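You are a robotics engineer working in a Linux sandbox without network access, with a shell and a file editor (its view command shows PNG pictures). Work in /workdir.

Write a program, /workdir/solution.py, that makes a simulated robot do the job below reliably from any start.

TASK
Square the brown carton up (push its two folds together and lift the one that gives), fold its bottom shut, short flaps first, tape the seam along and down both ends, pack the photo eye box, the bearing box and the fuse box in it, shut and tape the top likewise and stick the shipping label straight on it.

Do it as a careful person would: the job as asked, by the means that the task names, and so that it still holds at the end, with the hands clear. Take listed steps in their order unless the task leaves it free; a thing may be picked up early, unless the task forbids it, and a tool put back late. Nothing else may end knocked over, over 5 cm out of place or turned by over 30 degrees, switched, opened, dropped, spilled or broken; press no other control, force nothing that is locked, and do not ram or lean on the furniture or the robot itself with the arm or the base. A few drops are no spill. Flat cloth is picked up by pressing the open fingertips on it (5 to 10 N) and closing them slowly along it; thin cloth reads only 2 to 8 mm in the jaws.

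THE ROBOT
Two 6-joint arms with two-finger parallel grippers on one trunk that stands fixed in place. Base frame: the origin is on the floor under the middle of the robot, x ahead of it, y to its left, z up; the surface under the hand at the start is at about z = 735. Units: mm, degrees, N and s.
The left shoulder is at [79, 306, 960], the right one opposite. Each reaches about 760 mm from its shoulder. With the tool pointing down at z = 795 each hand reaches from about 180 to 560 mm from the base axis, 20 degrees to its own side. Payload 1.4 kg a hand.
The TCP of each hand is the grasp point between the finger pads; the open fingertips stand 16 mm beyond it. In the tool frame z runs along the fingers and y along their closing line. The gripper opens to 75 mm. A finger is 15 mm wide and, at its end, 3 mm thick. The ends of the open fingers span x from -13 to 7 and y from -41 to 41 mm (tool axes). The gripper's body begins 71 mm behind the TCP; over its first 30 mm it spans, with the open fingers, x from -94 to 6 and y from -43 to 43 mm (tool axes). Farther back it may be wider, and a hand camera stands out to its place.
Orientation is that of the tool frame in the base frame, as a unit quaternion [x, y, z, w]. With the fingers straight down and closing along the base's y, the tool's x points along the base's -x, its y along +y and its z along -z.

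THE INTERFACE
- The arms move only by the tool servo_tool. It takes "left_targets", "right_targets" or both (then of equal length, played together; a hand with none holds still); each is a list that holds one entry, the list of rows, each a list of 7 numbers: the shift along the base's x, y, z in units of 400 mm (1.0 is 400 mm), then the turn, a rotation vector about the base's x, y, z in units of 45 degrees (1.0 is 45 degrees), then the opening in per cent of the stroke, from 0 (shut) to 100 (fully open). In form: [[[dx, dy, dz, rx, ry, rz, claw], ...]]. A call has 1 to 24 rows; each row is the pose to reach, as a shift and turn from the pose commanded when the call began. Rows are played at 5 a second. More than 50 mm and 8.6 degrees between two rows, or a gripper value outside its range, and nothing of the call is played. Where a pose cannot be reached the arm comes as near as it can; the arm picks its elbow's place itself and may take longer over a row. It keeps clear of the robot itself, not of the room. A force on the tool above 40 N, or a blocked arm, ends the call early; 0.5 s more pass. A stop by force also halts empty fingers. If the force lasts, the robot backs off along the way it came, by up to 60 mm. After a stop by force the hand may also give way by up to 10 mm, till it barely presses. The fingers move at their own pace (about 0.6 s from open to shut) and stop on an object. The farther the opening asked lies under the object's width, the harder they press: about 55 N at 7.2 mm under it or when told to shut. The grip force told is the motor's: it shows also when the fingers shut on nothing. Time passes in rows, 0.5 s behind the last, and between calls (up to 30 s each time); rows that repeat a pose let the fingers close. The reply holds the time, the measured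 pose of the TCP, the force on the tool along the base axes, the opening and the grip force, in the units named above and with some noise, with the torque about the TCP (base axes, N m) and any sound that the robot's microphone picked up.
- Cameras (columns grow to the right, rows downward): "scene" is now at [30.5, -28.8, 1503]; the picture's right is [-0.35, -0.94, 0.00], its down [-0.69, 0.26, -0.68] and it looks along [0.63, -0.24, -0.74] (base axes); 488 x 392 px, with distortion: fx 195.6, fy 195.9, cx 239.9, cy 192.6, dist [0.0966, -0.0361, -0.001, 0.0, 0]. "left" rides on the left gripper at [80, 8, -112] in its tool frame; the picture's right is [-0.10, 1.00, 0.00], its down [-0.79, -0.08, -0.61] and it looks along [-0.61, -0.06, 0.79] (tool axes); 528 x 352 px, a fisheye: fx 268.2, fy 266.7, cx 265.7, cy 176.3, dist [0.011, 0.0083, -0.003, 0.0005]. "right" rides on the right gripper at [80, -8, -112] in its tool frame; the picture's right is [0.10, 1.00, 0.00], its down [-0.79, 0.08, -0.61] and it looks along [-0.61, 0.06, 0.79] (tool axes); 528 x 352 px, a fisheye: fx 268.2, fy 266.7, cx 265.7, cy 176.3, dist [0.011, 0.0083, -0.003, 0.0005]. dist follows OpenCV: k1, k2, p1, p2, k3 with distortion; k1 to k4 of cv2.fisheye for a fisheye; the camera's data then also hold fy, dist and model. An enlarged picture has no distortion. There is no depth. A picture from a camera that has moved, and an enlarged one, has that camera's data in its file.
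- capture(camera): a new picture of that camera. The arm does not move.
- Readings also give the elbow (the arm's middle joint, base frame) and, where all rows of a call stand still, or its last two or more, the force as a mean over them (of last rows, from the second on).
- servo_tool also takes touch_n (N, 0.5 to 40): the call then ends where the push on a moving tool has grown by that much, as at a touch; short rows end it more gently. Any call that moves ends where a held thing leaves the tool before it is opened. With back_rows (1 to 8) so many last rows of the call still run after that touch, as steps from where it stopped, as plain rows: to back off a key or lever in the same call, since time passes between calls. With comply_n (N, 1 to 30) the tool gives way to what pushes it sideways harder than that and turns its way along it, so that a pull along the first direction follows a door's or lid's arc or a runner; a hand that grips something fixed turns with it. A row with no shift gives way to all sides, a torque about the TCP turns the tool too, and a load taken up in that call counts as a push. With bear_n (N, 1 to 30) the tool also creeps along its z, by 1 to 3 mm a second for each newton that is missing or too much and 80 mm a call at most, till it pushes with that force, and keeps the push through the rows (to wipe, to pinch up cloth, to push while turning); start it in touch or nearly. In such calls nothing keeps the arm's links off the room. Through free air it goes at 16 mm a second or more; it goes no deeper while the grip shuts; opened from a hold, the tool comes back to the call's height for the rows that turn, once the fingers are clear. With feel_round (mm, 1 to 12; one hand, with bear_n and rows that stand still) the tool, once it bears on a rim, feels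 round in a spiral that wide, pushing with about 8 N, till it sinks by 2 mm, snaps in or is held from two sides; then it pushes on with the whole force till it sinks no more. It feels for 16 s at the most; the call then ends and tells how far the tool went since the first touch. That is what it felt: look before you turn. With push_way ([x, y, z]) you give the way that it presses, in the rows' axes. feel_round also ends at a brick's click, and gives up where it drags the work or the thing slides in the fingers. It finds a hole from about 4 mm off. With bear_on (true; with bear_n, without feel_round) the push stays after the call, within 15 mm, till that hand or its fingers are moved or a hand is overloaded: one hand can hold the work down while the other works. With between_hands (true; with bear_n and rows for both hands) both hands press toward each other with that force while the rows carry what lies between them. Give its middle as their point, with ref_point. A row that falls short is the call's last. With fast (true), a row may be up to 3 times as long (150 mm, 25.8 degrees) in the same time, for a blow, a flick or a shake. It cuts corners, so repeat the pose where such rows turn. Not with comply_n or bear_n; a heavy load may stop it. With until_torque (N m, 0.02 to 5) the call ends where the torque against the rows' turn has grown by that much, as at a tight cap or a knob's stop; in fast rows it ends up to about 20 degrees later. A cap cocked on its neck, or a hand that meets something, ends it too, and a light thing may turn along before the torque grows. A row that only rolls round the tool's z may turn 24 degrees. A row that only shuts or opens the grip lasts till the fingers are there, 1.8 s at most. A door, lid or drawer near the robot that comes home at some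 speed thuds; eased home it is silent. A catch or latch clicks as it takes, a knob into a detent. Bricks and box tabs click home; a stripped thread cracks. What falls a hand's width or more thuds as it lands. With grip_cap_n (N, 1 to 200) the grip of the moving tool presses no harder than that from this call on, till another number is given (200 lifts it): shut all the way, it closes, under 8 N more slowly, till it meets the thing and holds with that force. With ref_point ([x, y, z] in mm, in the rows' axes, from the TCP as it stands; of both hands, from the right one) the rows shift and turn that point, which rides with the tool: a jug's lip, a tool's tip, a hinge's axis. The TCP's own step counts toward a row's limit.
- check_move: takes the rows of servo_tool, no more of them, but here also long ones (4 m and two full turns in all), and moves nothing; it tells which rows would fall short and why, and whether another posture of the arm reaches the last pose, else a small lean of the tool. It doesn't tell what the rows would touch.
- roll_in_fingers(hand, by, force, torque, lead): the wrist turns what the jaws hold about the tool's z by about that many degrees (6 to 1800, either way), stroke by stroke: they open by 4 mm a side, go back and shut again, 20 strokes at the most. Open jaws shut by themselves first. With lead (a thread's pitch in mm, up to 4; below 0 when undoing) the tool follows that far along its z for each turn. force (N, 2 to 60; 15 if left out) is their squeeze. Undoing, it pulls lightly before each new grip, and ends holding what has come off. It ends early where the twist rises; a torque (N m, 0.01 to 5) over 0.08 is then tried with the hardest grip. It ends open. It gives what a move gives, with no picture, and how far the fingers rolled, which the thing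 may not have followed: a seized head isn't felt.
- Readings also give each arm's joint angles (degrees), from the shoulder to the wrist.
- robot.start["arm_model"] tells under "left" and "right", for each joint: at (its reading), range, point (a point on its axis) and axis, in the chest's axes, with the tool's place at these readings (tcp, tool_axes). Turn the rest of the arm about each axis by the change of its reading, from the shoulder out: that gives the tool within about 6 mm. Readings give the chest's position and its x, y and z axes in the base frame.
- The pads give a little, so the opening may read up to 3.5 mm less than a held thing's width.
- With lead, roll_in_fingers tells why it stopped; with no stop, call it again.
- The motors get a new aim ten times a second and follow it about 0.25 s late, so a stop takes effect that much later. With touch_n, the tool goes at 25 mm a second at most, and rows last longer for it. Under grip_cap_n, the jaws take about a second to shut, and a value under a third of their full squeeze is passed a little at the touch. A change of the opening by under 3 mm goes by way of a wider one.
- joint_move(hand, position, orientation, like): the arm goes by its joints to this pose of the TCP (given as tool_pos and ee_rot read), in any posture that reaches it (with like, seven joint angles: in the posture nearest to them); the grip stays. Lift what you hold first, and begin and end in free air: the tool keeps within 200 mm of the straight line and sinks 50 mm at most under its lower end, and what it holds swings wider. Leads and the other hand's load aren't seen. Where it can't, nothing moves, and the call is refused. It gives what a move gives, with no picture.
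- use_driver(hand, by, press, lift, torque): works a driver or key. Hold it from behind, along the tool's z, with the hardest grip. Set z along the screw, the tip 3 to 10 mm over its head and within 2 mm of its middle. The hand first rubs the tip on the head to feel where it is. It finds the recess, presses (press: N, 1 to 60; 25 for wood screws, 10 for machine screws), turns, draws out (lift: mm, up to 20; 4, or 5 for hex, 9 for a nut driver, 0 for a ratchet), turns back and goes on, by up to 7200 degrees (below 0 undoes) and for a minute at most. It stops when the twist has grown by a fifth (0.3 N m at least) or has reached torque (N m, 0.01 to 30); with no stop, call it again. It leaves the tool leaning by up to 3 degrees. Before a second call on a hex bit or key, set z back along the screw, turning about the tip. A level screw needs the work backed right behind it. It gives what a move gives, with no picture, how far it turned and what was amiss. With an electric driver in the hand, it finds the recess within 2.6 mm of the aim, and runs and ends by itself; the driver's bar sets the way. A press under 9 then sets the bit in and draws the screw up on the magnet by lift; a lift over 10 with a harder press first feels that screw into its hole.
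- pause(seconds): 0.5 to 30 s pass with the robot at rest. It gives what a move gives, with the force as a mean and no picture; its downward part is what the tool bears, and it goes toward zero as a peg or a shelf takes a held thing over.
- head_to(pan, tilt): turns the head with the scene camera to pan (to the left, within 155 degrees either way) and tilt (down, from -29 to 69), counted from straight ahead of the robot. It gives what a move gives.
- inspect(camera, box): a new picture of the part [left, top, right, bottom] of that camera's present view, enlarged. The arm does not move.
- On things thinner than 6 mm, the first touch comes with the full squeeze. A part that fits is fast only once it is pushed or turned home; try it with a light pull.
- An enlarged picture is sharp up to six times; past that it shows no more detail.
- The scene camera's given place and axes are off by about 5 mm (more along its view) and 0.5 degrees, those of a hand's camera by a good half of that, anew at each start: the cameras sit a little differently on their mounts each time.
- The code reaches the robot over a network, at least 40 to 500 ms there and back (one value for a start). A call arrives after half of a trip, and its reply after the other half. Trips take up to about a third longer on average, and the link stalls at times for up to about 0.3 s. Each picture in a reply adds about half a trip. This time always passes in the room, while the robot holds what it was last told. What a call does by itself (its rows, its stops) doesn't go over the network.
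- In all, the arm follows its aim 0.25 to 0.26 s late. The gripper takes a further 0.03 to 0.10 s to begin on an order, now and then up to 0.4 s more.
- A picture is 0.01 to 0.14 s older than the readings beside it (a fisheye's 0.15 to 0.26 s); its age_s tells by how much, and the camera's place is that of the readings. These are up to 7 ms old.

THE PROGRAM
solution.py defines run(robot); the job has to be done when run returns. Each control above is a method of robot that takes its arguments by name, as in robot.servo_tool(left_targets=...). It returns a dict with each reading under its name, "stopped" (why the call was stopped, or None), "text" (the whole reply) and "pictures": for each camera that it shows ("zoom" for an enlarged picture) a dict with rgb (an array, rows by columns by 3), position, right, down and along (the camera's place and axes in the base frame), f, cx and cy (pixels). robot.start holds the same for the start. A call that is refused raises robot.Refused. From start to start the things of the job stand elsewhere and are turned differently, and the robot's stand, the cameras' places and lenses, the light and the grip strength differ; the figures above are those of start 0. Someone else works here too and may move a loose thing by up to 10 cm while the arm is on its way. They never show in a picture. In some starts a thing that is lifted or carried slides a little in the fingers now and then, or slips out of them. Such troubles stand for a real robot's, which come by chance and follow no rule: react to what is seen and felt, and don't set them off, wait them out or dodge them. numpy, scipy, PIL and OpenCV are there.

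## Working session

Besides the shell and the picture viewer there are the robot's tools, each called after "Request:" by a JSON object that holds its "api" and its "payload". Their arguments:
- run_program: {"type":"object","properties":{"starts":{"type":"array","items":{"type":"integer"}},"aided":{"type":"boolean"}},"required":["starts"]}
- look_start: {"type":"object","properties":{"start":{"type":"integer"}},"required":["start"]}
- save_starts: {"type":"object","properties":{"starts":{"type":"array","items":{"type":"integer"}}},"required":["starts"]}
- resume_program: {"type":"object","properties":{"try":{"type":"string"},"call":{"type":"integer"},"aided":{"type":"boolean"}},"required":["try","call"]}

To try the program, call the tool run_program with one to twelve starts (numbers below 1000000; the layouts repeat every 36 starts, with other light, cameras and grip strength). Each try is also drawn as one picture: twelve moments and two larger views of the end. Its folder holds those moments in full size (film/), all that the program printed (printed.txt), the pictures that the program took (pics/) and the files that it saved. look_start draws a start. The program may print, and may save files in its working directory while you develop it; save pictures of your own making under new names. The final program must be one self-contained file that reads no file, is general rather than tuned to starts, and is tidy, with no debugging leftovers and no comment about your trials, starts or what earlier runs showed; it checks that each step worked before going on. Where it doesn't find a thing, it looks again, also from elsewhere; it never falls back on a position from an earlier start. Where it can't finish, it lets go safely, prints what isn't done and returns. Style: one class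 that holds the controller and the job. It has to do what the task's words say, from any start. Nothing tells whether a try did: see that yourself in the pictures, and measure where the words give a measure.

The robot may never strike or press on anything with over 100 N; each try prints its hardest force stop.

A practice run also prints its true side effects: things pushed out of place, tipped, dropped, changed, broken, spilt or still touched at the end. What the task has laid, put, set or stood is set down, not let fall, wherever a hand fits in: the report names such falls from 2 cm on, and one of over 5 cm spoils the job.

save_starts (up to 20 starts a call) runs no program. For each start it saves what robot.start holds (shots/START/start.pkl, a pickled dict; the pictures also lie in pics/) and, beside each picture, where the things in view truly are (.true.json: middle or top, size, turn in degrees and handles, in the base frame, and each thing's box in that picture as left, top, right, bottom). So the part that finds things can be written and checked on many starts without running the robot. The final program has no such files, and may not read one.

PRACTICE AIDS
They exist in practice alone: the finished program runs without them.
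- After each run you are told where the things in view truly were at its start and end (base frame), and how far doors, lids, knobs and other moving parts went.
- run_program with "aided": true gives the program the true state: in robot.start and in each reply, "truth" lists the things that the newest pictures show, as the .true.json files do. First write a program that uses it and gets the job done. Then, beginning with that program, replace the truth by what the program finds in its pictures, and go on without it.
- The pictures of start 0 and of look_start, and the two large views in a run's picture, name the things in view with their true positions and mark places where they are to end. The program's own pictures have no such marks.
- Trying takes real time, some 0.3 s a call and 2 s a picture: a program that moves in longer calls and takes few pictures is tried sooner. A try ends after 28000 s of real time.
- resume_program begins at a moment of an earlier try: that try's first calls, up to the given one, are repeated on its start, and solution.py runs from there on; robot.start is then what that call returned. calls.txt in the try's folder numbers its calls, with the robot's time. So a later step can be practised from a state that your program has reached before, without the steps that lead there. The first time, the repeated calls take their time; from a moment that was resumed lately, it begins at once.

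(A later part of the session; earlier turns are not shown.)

```bash
cd /workdir && ls && wc src/* && cat mk.sh && cat src/a_geo.py
```

```text
L.py
__pycache__
a1.py
a10.py
a2.py
a3.py
a4.py
a5.py
a6.py
a7.py
a8.py
a8b.py
a9.py
c1.py
c2.py
c3.py
c4.py
c5.py
c6.py
c7.py
c8.py
cams.pkl
dev.py
dry.py
hand.pkl
harness.py
kin.py
kin0.py
last.sh
layouts.pkl
lg.sh
lib0.py
lib1.py
lib2.py
lib2_.py
lib3.py
mk.sh
mk_old.sh
mont.py
p1.py
p2.py
p3.py
pics
runs
shots
sim.py
smoke.py
solution.py
src
src_039
start0
sum.py
t.py
tb.py
v
vis0.py
x1.py
x_hold.py
  154   783  5717 src/a_geo.py
  186  1227  9319 src/b_see.py
  144  1061  7684 src/c_shapes.py
  396  3193 20825 src/d_ways.py
  264  1756 15772 src/e_arms.py
  224  1401 13186 src/f_look.py
  354  2023 18978 src/g_job.py
  135   732  6995 src/h_pack.py
 1857 12176 98476 total
#!/bin/bash
# mk.sh [upto] [try call]  -> development build;  mk.sh final -> clean build
if [ "$1" = final ]; then cat src/*.py > solution.py; exit; fi
R=None; [ -n "$2" ] && R="('$2', $3)"
(echo "import os; os.environ['OPENBLAS_NUM_THREADS']='1'"; cat src/*.py; echo "UPTO, RESUME = ${1:-99}, $R"; cat harness.py; [ -n "$X" ] && cat $X) > solution.py; python -m py_compile solution.py && echo built
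"""Squares up a carton, tapes its bottom, packs three boxes, tapes its top and labels it.

Units are mm, degrees, N and s. Poses are 4 x 4 matrices in the base frame, and most functions
take stacks of them. A hand's pose is that of its fingertips.
"""
import itertools
import re
from collections import namedtuple
from contextlib import contextmanager, suppress

import cv2
import numpy as np
from scipy.ndimage import map_coordinates
from scipy.optimize import least_squares
from scipy.spatial.transform import Rotation

X, Y, Z = np.eye(3)
SIDE = {'left': 1, 'right': -1}
TABLE = 735.


# ---------------------------------------------------------------- geometry

def cos(degrees):
    return np.cos(np.radians(degrees))


def sin(degrees):
    return np.sin(np.radians(degrees))


def bearing(x, y):
    return np.degrees(np.arctan2(y, x))


def wrap(angle, period=360):
    return (angle + period / 2) % period - period / 2


def length(vectors):
    return np.linalg.norm(vectors, axis=-1)


def shift(x=0., y=0., z=0.):
    pose = np.tile(np.eye(4), np.broadcast(x, y, z).shape + (1, 1))
    pose[..., 0, 3], pose[..., 1, 3], pose[..., 2, 3] = x, y, z
    return pose


def turn(axis, degrees):
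    skew = np.zeros((4, 4))
    skew[:3, :3] = np.cross(np.eye(3), axis)
    return np.eye(4) + np.multiply.outer(sin(degrees), skew) + np.multiply.outer(1 - cos(degrees), skew @ skew)


def nudge(six):
    """The pose given by a shift and a rotation vector."""
    pose = shift(*six[:3])
    pose[:3, :3] = Rotation.from_rotvec(six[3:], degrees=True).as_matrix()
    return pose


def six_of(pose):
    return np.r_[pose[:3, 3], Rotation.from_matrix(pose[:3, :3]).as_rotvec(degrees=True)]


def on_table(x, y, yaw):
    return shift(x, y, TABLE) @ turn(Z, yaw)


def origin(pose):
    return pose[..., :3, 3]


def carry(pose, points):
    """Points given in the frame of a pose, in the frame that the pose is given in."""
    return points @ np.swapaxes(pose[..., :3, :3], -1, -2) + pose[..., None, :3, 3]


def direct(pose, vector):
    return (pose[..., :3, :3] @ np.asarray(vector, float)[..., None])[..., 0]


inverse = np.linalg.inv
DOWN = turn(Y, 180)


# ---------------------------------------------------------------- the arms

TIP = 16.                                            # fingertips beyond the TCP
UPPER_ARM, FOREARM, ELBOW_RISE, WRIST, HAND, HAND_OFFSET = 264., 245., 60., 74., 166.3 + TIP, 44.
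JOINT_AXES = (Z, Y, Y, Y, Z, X)
JOINT_LOW = np.array([-148, -88, 18, -88, -88, -118.])
JOINT_HIGH = np.array([148, 118, 175, 88, 88, 118.])
STIFFNESS = np.radians([80, 80, 80, 10, 10, 10])     # N m a degree, of the motors
FLEX = np.array([0, .05, .05, .5, .4, 0])            # degrees a N m that the readings miss
LINK_MASSES = np.array([1.4, 1., .45, .35, .65])
LINKS = (shift(), shift(20), shift(z=UPPER_ARM) @ turn(Y, -90), shift(FOREARM, 0, ELBOW_RISE), shift(WRIST), shift())
LAST_LINK = shift(HAND, 0, -HAND_OFFSET) @ turn(Y, 90)


def arm_frames(hand, joints):
    """The poses of the six joints and of the fingertips."""
    frames = [shift(60, 300 * SIDE[hand], 960)]
    for link, axis, angle in zip(LINKS, JOINT_AXES, np.moveaxis(joints, -1, 0)):
        frames.append(frames[-1] @ link @ turn(axis, angle))
    return frames[1:] + [frames[-1] @ LAST_LINK]


def solve_arm(hand, pose):
    """The joints for a pose, and how far they are from their limits (negative: out of reach)."""
    wrist = origin(pose @ inverse(LAST_LINK)) - [60, 300 * SIDE[hand], 960]
    yaw = bearing(wrist[..., 0], wrist[..., 1])
    local = turn(Z, -yaw) @ pose @ turn(Y, -90)
    pitch = wrap(bearing(local[..., 0, 0], -local[..., 2, 0]) - 60) + 60
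    swing = np.degrees(np.arcsin(np.clip(local[..., 1, 0], -1, 1)))
    rest = turn(Z, -swing) @ turn(Y, -pitch) @ local
    out = length(wrist[..., :2]) - 20 - WRIST * cos(pitch)
    up = wrist[..., 2] + WRIST * sin(pitch)
    a, b, c = UPPER_ARM, np.hypot(FOREARM, ELBOW_RISE), np.hypot(out, up)
    shoulder = bearing(up, out) - np.degrees(np.arccos(np.clip((a * a + c * c - b * b) / (2 * a * c), -1, 1)))
    elbow = bearing(FOREARM, ELBOW_RISE) + np.degrees(np.arccos(np.clip((c * c - a * a - b * b) / (2 * a * b), -1, 1)))
    roll = bearing(rest[..., 1, 1], rest[..., 2, 1])
    joints = np.stack([yaw, shoulder, elbow, pitch - shoulder - elbow + 90, swing, roll], -1)
    room = np.minimum(joints - JOINT_LOW, JOINT_HIGH - joints).min(-1)
    return joints, np.minimum(room, (a + b - c) / 2)


def joint_torques(frames, force, moment):
    """Torques at the joints for a force and a moment (N mm) at the fingertips."""
    tip = origin(frames[-1])
    return np.stack([(direct(frame, axis) * (np.cross(tip - origin(frame), force) + moment)).sum(-1)
                     for frame, axis in zip(frames, JOINT_AXES)], -1) / 1000


def sag(frames):
    """How far the arm's own weight bends each joint beyond its reading."""
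    at = [origin(frame) for frame in frames]
    centres = np.stack([(at[1] + at[2]) / 2, (at[2] + at[3]) / 2, at[4], origin(frames[5] @ shift(25)),
                        origin(frames[6] @ shift(-HAND_OFFSET, 0, -111))], -2)
    torques = []
    for k, (frame, axis) in enumerate(zip(frames, JOINT_AXES)):
        borne = slice(max(k - 1, 0), None)
        lever = LINK_MASSES[borne] @ (centres[..., borne, :] - at[k][..., None, :])
        torques.append((direct(frame, axis) * np.cross(lever, -9.81 * Z)).sum(-1))
    return np.stack(torques, -1) / 1000 * FLEX


def true_pose(hand, joints, errors):
    """Where the fingertips are at these readings; errors holds six joint offsets and a shift."""
    bent = joints + errors[:6] + sag(arm_frames(hand, joints))
    return shift(*errors[6:9]) @ arm_frames(hand, bent)[-1]
```

```bash
cd /workdir && cat src/d_ways.py
```

```text
# ---------------------------------------------------------------- room for the arms
# What is in the way is a list of blocks, each given by its eight corners.

def pairs(*balls):
    return [(x, side * y, z, radius, side * opens) for x, y, z, radius, opens in balls for side in (1, -1)]


# Balls round a hand: middle, radius and the share of the opening that they move by.
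FINGER_BALLS = np.array(pairs((-3, 1, -4, 4, .5), (-12, 1, -36, 7, .5)))
HAND_BALLS = np.array(pairs((-15, 13, -74, 13, .5), (-66, 13, -76, 13, .5), (-4, 33, -99, 10, 0), (-84, 33, -99, 10, 0),
                            (-78, 20, -135, 16, 0))
                      + [(-44, 0, -135, 34, 0), (-44, 0, -182, 36, 0), (80, 0, -128, 18, 0), (35, 0, -145, 8, 0)])
HAND_BLOCKS = [block((-30, 7), (-12, 12), (-50, 0)), block((-94, 6), (-45, 45), (-220, -70)),
               block((0, 98), (-18, 18), (-150, -110))]
TRUNK = [block((-85, 125), (-415, 415), (600, 895)), block((-70, 50), (-60, 60), (895, 1600)),
         block((15, 105), (255, 345), (895, 1000)), block((15, 105), (-345, -255), (895, 1000))]
UPPER_ARM_BLOCK = block((-45, 45), (-45, 45), (0, UPPER_ARM + 40))
HULLS = {'label': [block((-34, 86), (-61, 61), (0, FEEDER_HEIGHT)), block((-58, -34), (-39, 39), (0, FEEDER_HEIGHT))],
         'tape gun': [block((-153, -10), (-30, -6), (0, 47)), block((-16, 165), (-63, 62), (0, 58))],
         'leaflet': [carry(LEAFLET_FACE, block((0, 295), (-215, 215), (-80, 5)))],
         **{name: [box_shape(name)[0][1]] for name in BOXES}}

# What a hand holds: its weight, its centre of gravity, the point that it presses with, and balls round it.
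Load = namedtuple('Load', 'weight centre point balls')
EMPTY = Load(0., 0 * Z, 0 * Z, np.empty((0, 5)))


def load_of(grip, weight, centre, point, balls):
    """A load from a thing's own points and the hand's pose on it."""
    balls = np.array(balls, float)
    centre, point, *middles = carry(inverse(grip), np.vstack([centre, point, balls[:, :3]]))
    return Load(weight, centre, point, np.column_stack([middles, balls[:, 3], 0 * balls[:, 3]]))


def bounds(shape):
    corners = np.concatenate([corners for _, corners in shape])
    return block(*zip(corners.min(0), corners.max(0)))


def floor_balls(hull):
    """Balls that fill the ground under a block."""
    radius = min(25, *(hull[7] - hull[0])[:2] / 2)
    xs, ys = (np.linspace(low + radius, high - radius, 1 + int((high - low) / 2 / radius))
              for low, high in zip(hull[0, :2], hull[7, :2]))
    return block(xs, ys, [radius]), radius


def hand_balls(poses, widths, balls):
    return carry(poses, balls[:, :3] + np.multiply.outer(widths, np.outer(balls[:, 4], Y)))


def gap(points, corners):
    """How far points are from a block; negative inside it."""
    edges = corners[[4, 2, 1]] - corners[0]
    axes = edges / length(edges)[:, None]
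    local = axes @ points.reshape(-1, 3).T - (axes @ corners.mean(0))[:, None]
    beyond = abs(local) - length(edges)[:, None] / 2
    outside = np.sqrt((np.maximum(beyond, 0) ** 2).sum(0))
    return (outside + np.minimum(beyond.max(0), 0)).reshape(points.shape[:-1])


def dread(margin, scale):
    """The cost of a margin: 20 where none is left, and rising evenly from a little beyond that."""
    short = -margin / scale
    return 20 * np.exp(np.minimum(short, 1)) * np.maximum(short, 1)


def search(cost, start, spread, count=70, rounds=5):
    """Random search round start; cost takes a stack of values. Gives the best values and their cost."""
    random = np.random.default_rng(0)
    best = np.array([start], float)
    costs = cost(best)
    for k in range(rounds):
        trials = best[random.integers(len(best), size=count)] + random.normal(size=(count, len(start))) * spread / 1.9 ** k
        best, costs = np.vstack([best, trials]), np.r_[costs, cost(trials)]
        best, costs = best[np.argsort(costs)[:4]], np.sort(costs)[:4]
    return best[0], costs[0]


# ---------------------------------------------------------------- ways of a hand
# Each point of a way has a pose, an opening, the force to exert, and the share of the carton's move
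# that is done by then. An action is a list of options, each a cost and the ways of its phases.
# Actions are given in the frame of the thing that they work on.

Way = namedtuple('Way', 'poses widths forces shares')
MIRROR = np.diag([1., -1, 1, 1])
ACROSS = turn(Z, 90)                                 # brings the hands to the carton's short walls


def way(poses, widths=0., forces=0 * Z, shares=0.):
    count = np.broadcast_shapes((1,), poses.shape[:-2], np.shape(widths), np.shape(forces)[:-1], np.shape(shares))
    return Way(np.broadcast_to(poses, count + (4, 4)), np.broadcast_to(widths, count),
               np.broadcast_to(forces, count + (3,)), np.broadcast_to(shares, count))


def chain(ways):
    return Way(*map(np.concatenate, zip(*ways)))


def part(whole, index):
    return Way(*(field[index] for field in whole))


def split(whole, *cuts):
    return [part(whole, slice(first, last)) for first, last in zip((0, *cuts), (*cuts, None))]


def moved(frame, whole):
    return whole._replace(poses=frame @ whole.poses, forces=direct(frame, whole.forces))


def sided(hand, whole):
    """A way that is given for the left side, on this hand's side."""
    return whole if hand == 'left' else moved(MIRROR, whole._replace(poses=whole.poses @ MIRROR))


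def between(start, goal, shares):
    """Frames on the table, these shares of the way from one place to another."""
    start, goal = np.asarray(start)[..., None, :], np.asarray(goal)[..., None, :]
    return on_table(*np.moveaxis(start + np.asarray(shares)[:, None] * (goal - start), -1, 0))


def columns(*rows):
    return np.array(rows, float).T


def vectors(x, y, z):
    return np.stack(np.broadcast_arrays(x, y, z), -1)


def aim(azimuth, tilt, roll=0):
    """Fingers that point down, tilted toward azimuth; without roll the camera is under them."""
    return turn(Z, azimuth) @ turn(Y, -tilt) @ DOWN @ turn(Z, roll)


def styles(*choices):
    """Each choice maps its values to their costs."""
    for style in itertools.product(*choices):
        yield sum(choice[value] for choice, value in zip(choices, style)), style


def clear_of(blocks, action, scale=3, most=40):
    """The options of an action in which the hand itself keeps clear of these blocks."""
    options = []
    for cost, phases in action:
        whole = chain(phases)
        balls = hand_balls(whole.poses, whole.widths, HAND_BALLS)
        cost += sum(dread((gap(balls, corners) - HAND_BALLS[:, 3]).min(), scale) for corners in blocks) / 4
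        if cost < most:
            options.append((cost, phases))
    return options


def touching(points, forces, shares=0.):
    """Shut fingertips, held in any way, go to these points."""
    return [(cost, [way(shift(*np.transpose(points)) @ aim(*style), 0, forces, shares)])
            for cost, style in styles(dict.fromkeys(range(0, 360, 30), 0), {20: 0, 40: 1, 50: 3}, {0: 0, 75: 1, -75: 1})
            if style[1] < 45 or style[2]]


def sliding(x, y, height, force=6):
    """Presses on a thing and takes it along."""
    rise, push, shares = columns((50, 0, 0), (5, 0, 0), (0, 1, 0), *((0, 1, k / 6) for k in range(1, 7)),
                                 (0, 1, 1), (0, 1, 1), (3, 0, 1), (50, 0, 1))
    return touching(vectors(x, y, height + rise), np.outer(-force * push, Z), shares)


def dragging(middle):
    """Pinches a standing long flap and takes the carton along."""
    rise, width, shares = columns((75, 30, 0), (0, 30, 0), (0, 0, 0), *((0, 0, k / 10) for k in range(1, 11)),
                                  (0, 30, 1), (75, 30, 1))
    return [(cost, split(way(turn(Z, flap) @ shift(x, -CARTON_WIDTH / 2 - BOARD / 2, middle + 90 + rise) @ aim(roll, lean),
                             width, shares=shares), 2, 3, 13, 14))
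            for cost, (flap, roll, lean, x) in styles({0: 0, 180: 0}, {0: 0, 180: 0}, {15: 0, -15: 0, 0: 0, 30: 1, -30: 1},
                                                      {0: 0, 55: 1, -55: 1})]


def squaring(hand, pusher, corner, height=8.5):
    """One hand stays at the lower fold; the other pushes the far fold up, over to its stop and lets it spring back.

    The folded carton gives only if shut fingertips push at the very hinge, at about this height.
    Once it has risen, they open and take the fold between them.
    """
    folded = corner < 10
    if folded:
        angle, push = columns(*[(FLAT, 0)] * 5, (FLAT, 4), (FLAT, 9), (FLAT, 14), (FLAT, 19), (3, 22), (6, 22), (10, 22),
                              (15, 21), (20, 19), (26, 15), (32, 10), (38, 6), (45, 4), (60, 3), (75, 3), (90, 3.5),
                              (102, 4), (112, 4))
    else:
        angle = np.r_[[corner] * 4, np.linspace(corner, 112, 19)]
        push = np.interp(angle - corner, (0, 20), (0, 4)) / sin(np.clip(angle, 30, 90))
    angle = np.r_[angle, 112, 112, 120, 126, 132, 137, 125, 112, 100, 88, 75, 60, 60]
    push = np.r_[push, 4.7, 4.7, [4.] * 4, [0.] * 7]
    out, up = CARTON_LENGTH / 2 + 148 * cos(angle), height - 5.6 + 148 * sin(angle)
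    slope = np.r_[bearing(out + 107.5, up - 1.5)[:23], [70] * 13]
    forces, width = vectors(0, -push * cos(slope), -push * sin(slope)), 0
    if hand == pusher:
        tilt = np.interp(angle, (0, 60, 90, 150), (28, 43, 43, 15))
        width = np.interp(np.arange(36), (17, 19), (0 if folded else 16, 16))
        out[[0, 1, 2, 3, 4, -1]] += 22, 22, 22, 14, -2, 30
        up[:4] += (70, 0, 1 - height, 0) if folded else (70, 20, 20, 12)
        up[-3:] += 16, 42, 75
        forces[8:23, 2] += .5
    else:
        tilt, forces = np.interp(angle, (45, 105), (28, 50))[:25], forces[:25]
        out, up = np.r_[[130] * 3, 119, 110, [107.5] * 18, 170, 220], np.r_[70, 9, 1, [1.5] * 20, 15, 70]
        forces[3:, 2], forces[23:] = -1, 0
    forces[2, 2] = -2.5 * folded
    action = []
    for cost, (azimuth, least, roll) in styles({0: 0, 15: .5, -15: .5, 30: 2, -30: 2, 45: 5},
                                               {0: 0, 40: 2} if hand == pusher else {0: 0, 40: 1, 50: 3}, {90: 0, -90: 0}):
        whole = way(shift(0, out, up) @ aim(azimuth - 90, np.maximum(tilt, least), roll), width, forces)
        action.append((cost, split(moved(ACROSS, sided(hand, whole)), 2, 3, 5, 9, 16, 23, 25, 29)))
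    return action


def tipping(hand, frame, half, before, after):
    """Open fingertips squeeze the carton's middle and tip it a quarter turn away from the robot.

    half is its half width between the hands, before and after are the heights of its middle.
    """
    angles = np.linspace(0, 90, 13)
    out, up, angle, push = columns((45, before + 45, 15, 0), (18, before, 0, 0), (2, before, 0, 0), (1, before, 0, 7),
                                   *((1, 9 + before * cos(a) + after * sin(a), .92 * a, 7) for a in angles),
                                   (1, after, 83, 7), (1, after, 83, 0), (30, after + 5, 70, 0), (50, after + 70, 55, 0))
    forces = vectors(0, -push, .7 * (push > 0))
    shares = np.r_[[0] * 4, angles / 90, [1] * 4]
    return [(cost, split(moved(frame, sided(hand, way(shift(0, half + out, up) @ turn(Y, first + angle) @ aim(cone - 90, 90, roll),
                                                      48, forces, shares))), 2, 4, 17))
            for cost, (cone, first, roll) in styles({34: 0, 44: 1, 54: 4}, {30: 0, 15: 0, 45: 0, 60: 0, 0: 0}, {90: 0, -90: 0})]


# The quarter turns: the frame, the half width between the hands, and the heights of the carton's middle.
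STAND_UP = ACROSS, CARTON_LENGTH / 2 + BOARD, CARTON_WIDTH / 2 + BOARD, UPSIDE_DOWN
LAY_ON_END = shift(), CARTON_WIDTH / 2 + BOARD, UPSIDE_DOWN, CARTON_LENGTH / 2 + BOARD
SET_UPRIGHT = shift(), CARTON_WIDTH / 2 + BOARD, CARTON_LENGTH / 2 + BOARD, UPRIGHT


def flap_point(half, hinge, angle, radius, off):
    """The y and z of a point outside the left flap, and the way into that flap."""
    inward = vectors(0, -cos(angle), -sin(angle))
    return (half - radius * sin(angle) + (BOARD + off) * cos(angle),
            hinge + radius * cos(angle) + (BOARD + off) * sin(angle), inward)


def creasing(hand, middle):
    """One finger folds a short flap in, and the other pinches it against its wall, so that it stays level."""
    angle, off = columns((0, 35), (0, 10), *((a, 1.5) for a in (0, 15, 30, 50, 70, 90, 110, 120, 130, 140, 150, 162)),
                         *((a, 6.5) for a in (140, 125, 110, 90, 70, 50)), (50, 45))
    tilt, back = np.interp(angle, (0, 90, 140), (28, 22, 16)), off > 2
    y, z, inward = flap_point(CARTON_LENGTH / 2, middle + HALF_HEIGHTS[1], angle, np.interp(angle, (0, 60, 155), (56, 52, 50)), off)
    z[0] += 40
    pinch = (CARTON_LENGTH / 2 - y + 1.9 + 8 * (angle < 145)) / cos(tilt)
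    width = np.minimum(75, pinch + (75 - pinch) * np.interp(angle, (110, 140), (1, 0)) + 10 * back)
    forces = inward * (np.interp(angle, (0, 60, 140, 150), (0, 3.5, 4, 0)) * ~back)[:, None]
    action = [(cost, split(moved(ACROSS, sided(hand, way(shift(x, y, z) @ turn(X, -tilt) @ shift(y=width / 2 + 1.5) @ aim(0, lean, roll),
                                                         width, forces))), 2, 14))
              for cost, (lean, roll, x) in styles({8: 0, -5: 0, 20: 1, 32: 3}, {0: 0, 180: 0}, {-35: 0, -15: 0, 10: 0, 35: 0, 55: 1})]
    return clear_of([corners for _, corners in placed(shift(z=middle), carton_shape())[1::6]], action, most=6)


def folding(hand, middle):
    """Shut fingertips fold a long flap down, and later leave it."""
    angle, radius, off, push = columns((0, 85, 50, 0), (0, 55, 10, 0), *((a, 55, 4, a / 10) for a in range(0, 41, 10)),
                                       *((a, 50, 2, 6) for a in range(50, 91, 10)), (60, 55, 12, 0), (30, 70, 40, 0))
    y, z, inward = flap_point(CARTON_WIDTH / 2, middle + HALF_HEIGHTS[0], angle, radius, off)
    return [(cost, split(sided(hand, way(shift(0, y, z) @ aim(azimuth - 90, tilt, roll), 0, inward * push[:, None])), 2, 12))
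            for cost, (azimuth, tilt, roll) in styles({0: 0, 20: .5, -20: .5, 40: 2}, {38: 0, 50: 1}, {90: 0, -90: 0})]


def holding(middle):
    """The left hand holds both long flaps down, at first on the seam and then beside it."""
    top = middle + HALF_HEIGHTS[0] + BOARD
    y, z, push = columns((30, 70, 0), (17, 50, 0), (10, 35, 3), (4, 20, 6), (0, 8, 9), (0, 0, 15), (10, 28, 0))
    seam = [(cost, split(way(shift(-45, y, top + z) @ aim(azimuth, tilt, roll), 41, np.outer(-push, Z)), 6))
            for cost, (azimuth, tilt, roll) in styles({-48: 0, -38: .5, -28: 2, -58: 2}, {40: 0, 47: 2, 30: 2}, {0: 0})]
    x, y, z, push = columns((-40, 80, 45, 0), (0, 66, 8, 0), (0, 66, 0, 14), (0, 66, 8, 0), (0, 110, 70, 0))
    side = [(cost, split(way(shift(x, y, top + z) @ aim(azimuth, tilt, roll), 0, np.outer(-push, Z)), 3))
            for cost, (azimuth, tilt, roll) in styles({-65: 0, -80: 0, -50: 2}, {48: 0, 40: 2}, {0: 0, 45: .5, -45: .5})]
    return seam, side


def gun_grip(tilt, x):
    """The hand's pose on the handle of the tape gun."""
    return shift(x, -18, -2) @ aim(0, tilt) @ shift(z=TIP)


def gun_load(grip):
    return load_of(grip, 5., (10, -3, -3), ROLLER, [(38, 8.5, 0, 56), (*ROLLER, 28), (-135, -18, 0, 20), (-80, -18, 0, 20)])


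def taping(middle, grip):
    """The roller goes up the far wall, along the seam and down the near wall, where the blade cuts.

    It presses on the walls and the top, and hardly at all round the edges.
    """
    wall, top = CARTON_LENGTH / 2 + BOARD + ROLLER_RADIUS, BOARD + ROLLER_RADIUS + 2
    first, last = (-49, -46) if middle == UPRIGHT else (-58, -52)
    x, z, handle, push, press = columns(
        (wall + 30, 30, 70, 0, 0), (wall + 18, first, 76, 0, 0),
        (wall, first, 76, -2, 0), (wall, first, 76, -6, 0), (wall, first, 76, -6, 0), (wall, -28, 76, -6, 0),
        (wall, -10, 76, -6, 0), (wall, -10, 76, -6, 0),
        (wall, -10, 76, -1, 0), (wall, 5, 74, -1, 0), (119, 16, 72, 0, 1), (102, top, 70, 0, 1),
        (102, top, 70, 0, 8), (102, top, 70, 0, 8), (65, top, 70, 0, 9),
        (20, top, 65, 0, 9), (-40, top, 55, 0, 9), (-80, top, 47, 0, 8), (-97, top, 45, 0, 7), (-97, top, 45, 0, 7),
        (-100, top, 45, 0, 1), (-120, 19, 43, 0, 0), (-133, 4, 43, 0, 0),
        (-132, -26, 43, 0, 1), (-wall, -26, 43, 2, 1), (-wall, -26, 43, 5.5, 1), (-wall, -26, 43, 5.5, 1),
        (-wall, -38, 43, 5.5, 1), (-wall, last, 43, 5.5, 1),
        (-wall, last, 50, 2.5, 1), (-wall, last, 55, 2.5, 1), (-wall, last, 60, 2.5, 1), (-wall, last, 64, 3.5, 1),
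        (-wall, last + 6, 70, 3.5, 1),
        (-140, last - 4, 50, 0, 0), (-152, -38, 48, 0, 0), (-152, 25, 48, 0, 0))
    poses = shift(x, 0, middle + HALF_HEIGHTS[0] + z) @ turn(Y, handle) @ turn(X, 90) @ shift(*-ROLLER) @ grip
    return [(0, split(way(poses, 0, vectors(push, 0, -press)), 2, 8, 15, 23, 29, 34))]


def taking(grip, width, rise=80):
    """The phases in which a hand comes down on a thing, shuts and lifts it."""
    return split(way(shift(z=np.array([rise, rise / 2, 0, 0, 6, rise])) @ grip, (width, width, width, 0, 0, 0)), 1, 3, 4)


def leaving(poses, width):
    """The phases in which a hand sets a thing down along these poses, opens and goes back."""
    forces = np.outer(np.arange(len(poses)) == len(poses) - 1, -1.5 * Z)
    return [way(poses, 0, forces), way(poses[-1], width), way(poses[-2::-1], width)]


def box_grip(name, lean, x):
    return shift(x, 0, BOXES[name][1][2] - 16) @ aim(0, lean)


def box_load(name, grip):
    long, wide, high = BOXES[name][1]
    return load_of(grip, 1., Z * high / 2, 0 * Z, [(x, 0, high / 2, wide / 2) for x in ((wide - long) / 2, (long - wide) / 2)])


def picking(name, grip):
    long, wide, high = BOXES[name][1]
    return [(cost, taking(turn(Z, yaw) @ shift(z=high / 2) @ turn(X, side) @ shift(z=-high / 2) @ grip, min(75, wide + 22)))
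            for cost, (yaw, side) in styles(dict.fromkeys(range(0, 360, 90 if long == wide else 180), 0),
                                            {0: 0, 10: 3, -10: 3})]


def putting(name, grip):
    return [(0, leaving(shift(z=np.array([70, 10, 0])) @ grip, BOXES[name][1][1] + 16))]


# Where the boxes go in the carton: out of reach of the short flaps when these are creased.
BERTHS = {'photo eye box': (0, 36), 'bearing box': (-34, -35), 'fuse box': (34, -33)}


def packing(name, grip):
    """Lowers a box to its berth, leaning toward the carton's middle to keep the fingers off the wall."""
    (x, y), wide = BERTHS[name], BOXES[name][1][1]
    up, inside, eased = columns((200, .3, 1), (150, .4, .6), (100, .7, .2), (55, 1, 0), (14, 1, 0), (0, 1, 0))
    action = []
    for cost, (yaw, side, (ease_x, ease_y)) in styles({0: 0, 180: 0}, {13: 0, 18: .5}, {
            (0, 0): 0, (25, 0): 1, (-25, 0): 1, (0, 22): 1, (0, -22): 1}):
        poses = (shift(x, y * inside, 2 * BOARD + wide / 2 * sin(side) + up) @ turn(Y, ease_x * eased)
                 @ turn(X, np.sign(y) * side * inside + ease_y * eased) @ turn(Z, yaw) @ grip)
        action.append((cost, leaving(poses, wide + 8)))
    walls = [carry(turn(Z, 90 * k), block((half, 400), (-400, 400), (0, UPRIGHT + HALF_HEIGHTS[0] + FLAP)))
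             for k, half in enumerate((CARTON_LENGTH / 2, CARTON_WIDTH / 2) * 2)]
    return clear_of(walls[1::2], clear_of(walls[::2], action, 7, 5), 2, 9)


def label_grip(slant, roll):
    """A level pinch, about the point where it holds the label."""
    return turn(Z, slant) @ aim(0, 90, roll)


def peeling(grip):
    x, z, width = columns((-110, 60, 34), (-92, 10, 34), (-67, 0, 34), (-43, -1, 34), (-43, -1, 0), (-47, 15, 0), (-67, 45, 0),
                          (-117, 100, 0))
    return [(0, split(way(shift(x, 0, FEEDER_HEIGHT + z) @ turn(Y, 20) @ grip, width), 1, 4, 5))]


def sticking(frame, grip):
    """Lays the label's far end down and then, when that is held, the end in the fingers."""
    x, z, width = columns((-19, 95, 0), (-21, 50, 0), (-35, 30, 0), (-42, 9, 0), (-42, 9, 10), (-73, 15, 10), (-85, 40, 10))
    return [(cost, split(way(frame @ shift(x, 0, z) @ turn(Y, pitch) @ grip, width), 1, 3, 4, 5))
            for cost, (pitch,) in styles({23: 0, 33: 1.5, 43: 4})]


def pinning(frame):
    """Holds the label's far end down, and later leaves it."""
    z, push = columns((60, 0), (15, 0), (0, 5), (0, 5), (60, 0))
    return [(cost, split(whole, 4)) for cost, (whole,) in touching(carry(frame, vectors(45, 0, z)), np.outer(-push, Z))]


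def dabbing(frame):
    """Presses the label on, spot by spot; rubbing would drag the carton."""
    spots = [(45, 0), (15, 0), (-15, 0), (-45, 0)]
    x, y, z, push = columns((*spots[0], 60, 0), *((*spot, z, push) for spot in spots for z, push in ((12, 0), (0, 6), (0, 6), (12, 0))),
                            (*spots[-1], 60, 0))
    return touching(carry(frame, vectors(x, y, z)), np.outer(-push, Z))
```

```bash
cd /workdir && cat src/e_arms.py
```

```text
# ---------------------------------------------------------------- the job

PARKED = {'left': np.array([75., -10, 100, 75, 0, 0]), 'right': np.array([-85., -10, 100, 75, 0, 0])}
READY = {'left': np.array([-5., 0, 100, 60, 0, 0]), 'right': np.array([-18., 0, 100, 60, 0, 0])}
OTHER = {'left': 'right', 'right': 'left'}
GENTLE, FIRM = 25., 200.                             # caps on the grip force
WALL_HOLD, FLAP_HOLD = 12., 6.                       # how long card is held bent to take its set
YAWS = {'carton': range(0, 360, 6), 'tape gun': range(0, 360, 6), 'label': range(-60, 61, 6), 'leaflet': range(-40, 41, 4)}
CLOSE_UP = {'carton': 580, 'tape gun': 460, 'leaflet': 600}


class Packer:
    """Steers the arms, keeps track of the things on the table and does the job."""

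    def __init__(self, robot):
        self.robot, self.reading, self.heard = robot, robot.start, ''
        self.command = {hand: np.r_[self.read_joints(hand), 75] for hand in SIDE}    # joints and opening
        self.errors = {hand: np.zeros(15) for hand in SIDE}     # of the joints, the arm's place and its camera
        self.mounts = {hand: inverse(self.read_pose(hand)) @ view_of(robot.start['pictures'][hand])['pose'] for hand in SIDE}
        self.sightings, self.touches = ({hand: [] for hand in SIDE} for _ in range(2))
        self.loads, self.returns, self.cap = dict.fromkeys(SIDE, EMPTY), {}, FIRM
        self.scene, self.sight, self.scene_error, self.near, self.left = None, None, np.eye(4), 150., 600.
        self.places, self.shape, self.corner, self.middle = {}, SHAPES['carton'], FLAT, UPSIDE_DOWN
        self.random, self.doubt = np.random.default_rng(0), 0.

    # ------------------------------------------------------------ moving

    def read_pose(self, hand):
        pose = shift(*self.reading[hand + '_tool_pos'])
        pose[:3, :3] = Rotation.from_quat(self.reading[hand + '_ee_rot']).as_matrix()
        return pose @ shift(z=TIP)

    def read_joints(self, hand):
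        return solve_arm(hand, self.read_pose(hand))[0]

    def bent_joints(self, hand):
        """The readings with what the present push bends beyond them."""
        joints = self.read_joints(hand)
        return joints - (self.command[hand][:6] - joints) * STIFFNESS * FLEX

    def tip(self, hand):
        return true_pose(hand, self.bent_joints(hand), self.errors[hand])

    def opening(self, hand):
        return self.reading[hand + '_gripper_width']

    def posture(self, hand, poses):
        """The true joints for these poses, the frames of the arm, and the margin of its reach."""
        stand = shift(*self.errors[hand][6:9])
        joints, room = solve_arm(hand, inverse(stand) @ poses)
        return joints, [stand @ frame for frame in arm_frames(hand, joints)], room

    def orders(self, hand, joints, frames, forces, load):
        """The joints to command so that the soft arm stands at these, bears its load and exerts these forces."""
        moments = (np.cross(direct(frames[-1], load.point), forces) + np.cross(direct(frames[-1], load.centre), load.weight * Z))
        give = joint_torques(frames, forces + load.weight * Z, moments) * (1 / STIFFNESS + FLEX)
        return joints - self.errors[hand][:6] - sag(frames), give

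    def route_of(self, hand, whole):
        """The commands for a way. The robot takes an arm that lags by 130 mm for blocked."""
        idle, give = self.orders(hand, *self.posture(hand, whole.poses)[:2], whole.forces, self.loads[hand])
        lag = length(origin(arm_frames(hand, idle + give)[-1]) - origin(arm_frames(hand, idle)[-1]))
        joints = idle + give * (112 / np.maximum(lag, 112))[:, None]
        return np.column_stack([np.clip(joints, JOINT_LOW + .5, JOINT_HIGH - .5), whole.widths])

    def drive(self, routes, step=36, hold=0):
        """Takes the arms through lists of commands together, by rows of up to step mm."""
        def tools(hand, commands):
            return arm_frames(hand, commands[:, :6])[-1] @ shift(z=-TIP)
        count, cuts, rows = max(map(len, routes.values())) + hold, 1, {}
        routes = {hand: np.vstack([self.command[hand], route, *[route[-1]] * (count - len(route))]) for hand, route in routes.items()}
        for hand, route in routes.items():
            poses = tools(hand, route)
            steps = np.array([six_of(pose) for pose in inverse(poses[:-1]) @ poses[1:]])
            cuts = np.maximum(cuts, np.ceil(np.max([length(steps[:, :3]) / step, length(steps[:, 3:]) / 7,
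                                                    abs(np.diff(route[:, :6], axis=0)).max(1) / 7], 0)).astype(int))
        for hand, route in routes.items():
            rows[hand] = np.vstack([np.linspace([*a[:6], b[6]], b, n + 1)[1:] for a, b, n in zip(route, route[1:], cuts)])
        for first in range(0, cuts.sum(), 24):
            targets = {}
            for hand in rows:
                start, *poses = tools(hand, np.vstack([self.command[hand], rows[hand][first:first + 24]]))
                targets[hand + '_targets'] = [[
                    [*((origin(pose) - origin(start)) / 400).tolist(), *(six_of(pose @ inverse(start))[3:] / 45).tolist(), float(row[6]) / .75]
                    for pose, row in zip(poses, rows[hand][first:])]]
            self.reading = self.robot.servo_tool(**targets, grip_cap_n=self.cap)
            self.heard += str(self.reading.get('heard', ''))
            self.command.update({hand: rows[hand][:first + 24][-1] for hand in rows})
            stop = self.reading['stopped']
            if stop or 'out of reach' in self.reading['text']:
                rest = {hand: rows.get(hand, self.command[hand][None]) for hand in SIDE}
                self.anchor()
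                if not stop or 'left the tool' not in stop or any(self.loads[hand].weight for hand in SIDE):
                    raise RuntimeError(stop or 'a pose was out of reach')
                done = first + int(re.search(r'row (\d+)', stop)[1]) - 1
                return self.drive({hand: route[min(done, len(route) - 1):] for hand, route in rest.items()}, step)

    def anchor(self):
        """After a stop the robot has changed its aim; this gives it a known one where the arms stand."""
        for hand in SIDE:
            joints = self.read_joints(hand)
            self.command[hand] = np.r_[joints, self.command[hand][6]]
            tool = arm_frames(hand, joints)[-1] @ shift(z=-TIP)
            try:
                self.reading = self.robot.joint_move(hand=hand, position=origin(tool).tolist(),
                                                     orientation=Rotation.from_matrix(tool[:3, :3]).as_quat().tolist())
            except self.robot.Refused:
                continue

    def follow(self, ways, step=14, hold=1):
        self.drive({hand: self.route_of(hand, whole) for hand, whole in ways.items()}, step, hold)

    def phase(self, plans, k, step=14, hold=1):
        """Follows one phase of the hands' plans."""
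        self.follow({hand: phases[k] for hand, phases in plans.items()}, step, hold)

    def level(self, hand, whole):
        """The joints stick: repeats a way till it ends at the very height meant, and gives the shift that this took."""
        rise = 0
        for _ in range(6):
            self.follow({hand: moved(shift(z=rise), whole)}, 6)
            miss = whole.poses[-1, 2, 3] - self.tip(hand)[2, 3]
            if abs(miss) < .9:
                break
            rise = np.clip(rise + .9 * miss, -8, 8)
        return shift(z=rise)

    def arm_blocks(self, hand, joints):
        """Blocks round an arm whose joints truly stand so."""
        frames = arm_frames(hand, joints)
        parts = [carry(frames[6], corners) for corners in HAND_BLOCKS]
        parts += [carry(frames[1], UPPER_ARM_BLOCK), carry(frames[2], block((0, FOREARM + 35), (-40, 40), (0, ELBOW_RISE + 40)))]
        return [corners + self.errors[hand][6:9] for corners in parts]

    def table(self):
        return block((self.near, 1200), (-1200, 900), (TABLE - 60, TABLE))

    def blocks(self, names):
        return [carry(on_table(*self.places[name]), corners) for name in names if name in self.places
                for corners in HULLS.get(name, [bounds(self.shape)])]

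    @staticmethod
    def arm_balls(frames, widths, balls):
        """The middles and radii of balls round the hand, and of five more round the arm."""
        arm = np.stack([origin(frame) for frame in (frames[4], frames[3], frames[2] @ shift(130, 0, ELBOW_RISE), frames[2],
                                                    frames[1] @ shift(z=170))], -2)
        return np.concatenate([hand_balls(frames[6], widths, balls), arm], -2), np.r_[balls[:, 3], 40, 42, 40, 55, 50]

    @staticmethod
    def body_margin(frames, middles, radii):
        """How far the balls of a hand stay from its own upper arm and from the trunk."""
        middles, radii = middles[..., :-5, :], radii[:-5]
        gaps = [gap(carry(inverse(frames[1]), middles), UPPER_ARM_BLOCK), *(gap(middles, corners) for corners in TRUNK)]
        return (np.min(gaps, 0) - radii).min(-1)

    def travel(self, goals):
        """Takes hands to these commands round all that is in the way."""
        routes = {}
        for hand, goal in goals.items():
            start, other = self.command[hand], OTHER[hand]
            balls = np.vstack([FINGER_BALLS, HAND_BALLS, self.loads[hand].balls])
            others = [self.command[other], *routes.get(other, [])[::-4]]
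            blocks = [self.table(), *self.blocks(self.places), *(b for q in others for b in self.arm_blocks(other, q[:6] + self.errors[other][:6]))]

            def joints(bends, count):
                t = np.linspace(0, 1, count + 1)[:, None]
                bends = bends[..., None, :]
                bowed = start[:6] + t * (goal - start)[:6] + sin(180 * t) * bends[..., :6] + sin(360 * t) * bends[..., 6:]
                return np.clip(bowed, JOINT_LOW + .5, JOINT_HIGH - .5)

            def cost(bends):
                path = joints(bends, 18)
                frames = [shift(*self.errors[hand][6:9]) @ frame for frame in arm_frames(hand, path + self.errors[hand][:6])]
                middles, radii = self.arm_balls(frames, np.full(path.shape[:-1], max(start[6], goal[6])), balls)
                margin = np.min([self.body_margin(frames, middles, radii),
                                 *((gap(middles, corners) - radii).min(-1) for corners in blocks)], 0)
                return dread(margin, 12).mean(-1) * 4 + length(np.diff(path, axis=-2)).sum(-1) / 25
            bends = search(cost, np.zeros(12), np.repeat((22, 8), 6), 40, 5)[0]
            count = 1 + int(abs(np.diff(joints(bends, 18), axis=0)).max(1).sum() / 5)
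            routes[hand] = np.column_stack([joints(bends, count)[1:], np.full(count, goal[6])])
        self.drive(routes)

    def approach(self, plans, step=22):
        """Brings hands to the beginning of their plans, and through the first phase."""
        self.travel({hand: self.route_of(hand, part(phases[0], [0]))[0] for hand, phases in plans.items()})
        self.phase(plans, 0, step)

    def stand_back(self, postures=READY, hands=SIDE):
        goals = {hand: np.r_[postures[hand], self.command[hand][6]] for hand in hands}
        goals = {hand: goal for hand, goal in goals.items() if abs(goal - self.command[hand]).max() > 3}
        if goals:
            self.travel(goals)

    # ------------------------------------------------------------ planning

    def hindrance(self, middles, radii, boxes):
        """The cost of balls coming near the things beside the carton; boxes is the most that a box can cost."""
        total = 0
        for name in set(self.places) - {'carton'}:
            margin = np.min([(gap(middles, corners) - radii).min((-1, -2)) for corners in self.blocks([name])], 0)
            total = total + np.minimum(dread(margin, 7), boxes if name in BOXES else np.inf)
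        return total

    @contextmanager
    def reaching_for(self, name):
        """While the way to a thing is planned, it is not in the way itself, but the carton is. Gives its place."""
        place, self.places['still carton'] = self.places.pop(name), self.places['carton']
        try:
            yield place
        finally:
            self.places[name] = place
            del self.places['still carton']

    def rate(self, hand, action, starts, goals=None, load=EMPTY, boxes=np.inf, blocks=()):
        """The cost of each option of an action, for each of these places or of these moves of its frame."""
        ways = Way(*map(np.stack, zip(*(chain(phases) for _, phases in action))))
        if np.ndim(goals) + np.ndim(starts) > 2:
            ways = part(ways, (slice(None), [*range(0, len(ways.widths[0]) - 1, 2), -1]))
        stands = between(starts, starts if goals is None else goals, ways.shares[0])[..., None, :, :, :]
        poses = stands @ ways.poses
        room = solve_arm(hand, shift(*-self.errors[hand][6:9]) @ poses)[1].min(-1)
        costs = np.array([cost for cost, _ in action]) + dread(room, 2.5)
        hopeful = costs < np.minimum(costs.min(-1, keepdims=True) + 25, 60)
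        joints, frames, room = self.posture(hand, poses[hopeful])
        idle, give = self.orders(hand, joints, frames, direct(stands, ways.forces)[hopeful], load)
        room = np.minimum(idle + give - JOINT_LOW, JOINT_HIGH - idle - give).min((-1, -2))
        widths = np.broadcast_to(ways.widths, poses.shape[:-2])[hopeful]
        middles, radii = self.arm_balls(frames, widths, np.vstack([FINGER_BALLS, load.balls, HAND_BALLS]))
        own = slice(len(FINGER_BALLS) + len(load.balls), None)
        extra = dread(room, 2) / 2 + self.hindrance(middles, radii, boxes)
        extra += dread((gap(middles[..., own, :], self.table()) - radii[own]).min((-1, -2)), 3)
        extra += dread(self.body_margin(frames, middles, radii).min(-1), 8)
        if len(blocks):
            extra += dread(np.min([(gap(middles, corners) - radii).min((-1, -2)) for corners in blocks], 0), 14)
        costs[hopeful] += extra
        costs[~hopeful] += 60
        return costs

    def effort(self, works, starts, goals=None, boxes=np.inf):
        """The cost of works, each a hand, an action and perhaps a load, when they are done in the best way."""
        return sum(self.rate(hand, action, starts, goals, *load, boxes=boxes).min(-1) for hand, action, *load in works)

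    def choose(self, costs):
        """The index of the least cost; after a failure, others that are nearly as low get their chance."""
        return np.argmin(costs + self.doubt * self.random.random(len(costs)))

    def plan(self, hand, action, start=None, goal=None, load=EMPTY, blocks=()):
        """The phases of an action's best option, in the base frame; at the carton if no place is given."""
        start = self.places['carton'] if start is None else start
        costs = self.rate(hand, action, start, goal, load, blocks=blocks)
        if costs.min() > 75:
            raise RuntimeError(f'the {hand} hand has no way there')
        return [moved(between(start, start if goal is None else goal, whole.shares), whole)
                for whole in action[self.choose(costs)][1]]

    def crowding(self, hull, start, goals, boxes=np.inf, overhang=25):
        """The cost of the carton's going to these places: for the way, what is near it and the table's edges."""
        balls, radius = floor_balls(hull)
        corners = carry(on_table(*goals.T), hull)
        edge = np.minimum(corners[..., 0].min(-1) - self.near + overhang, self.left - corners[..., 1].max(-1))
        moves = abs(goals - start) @ (1 / 70, 1 / 70, 1 / 25)
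        near = self.hindrance(carry(between(start, goals, (.25, .5, .75, 1)), balls), radius, boxes)
        return near + dread(edge, 8) + moves + 3 * (moves > 0)
```

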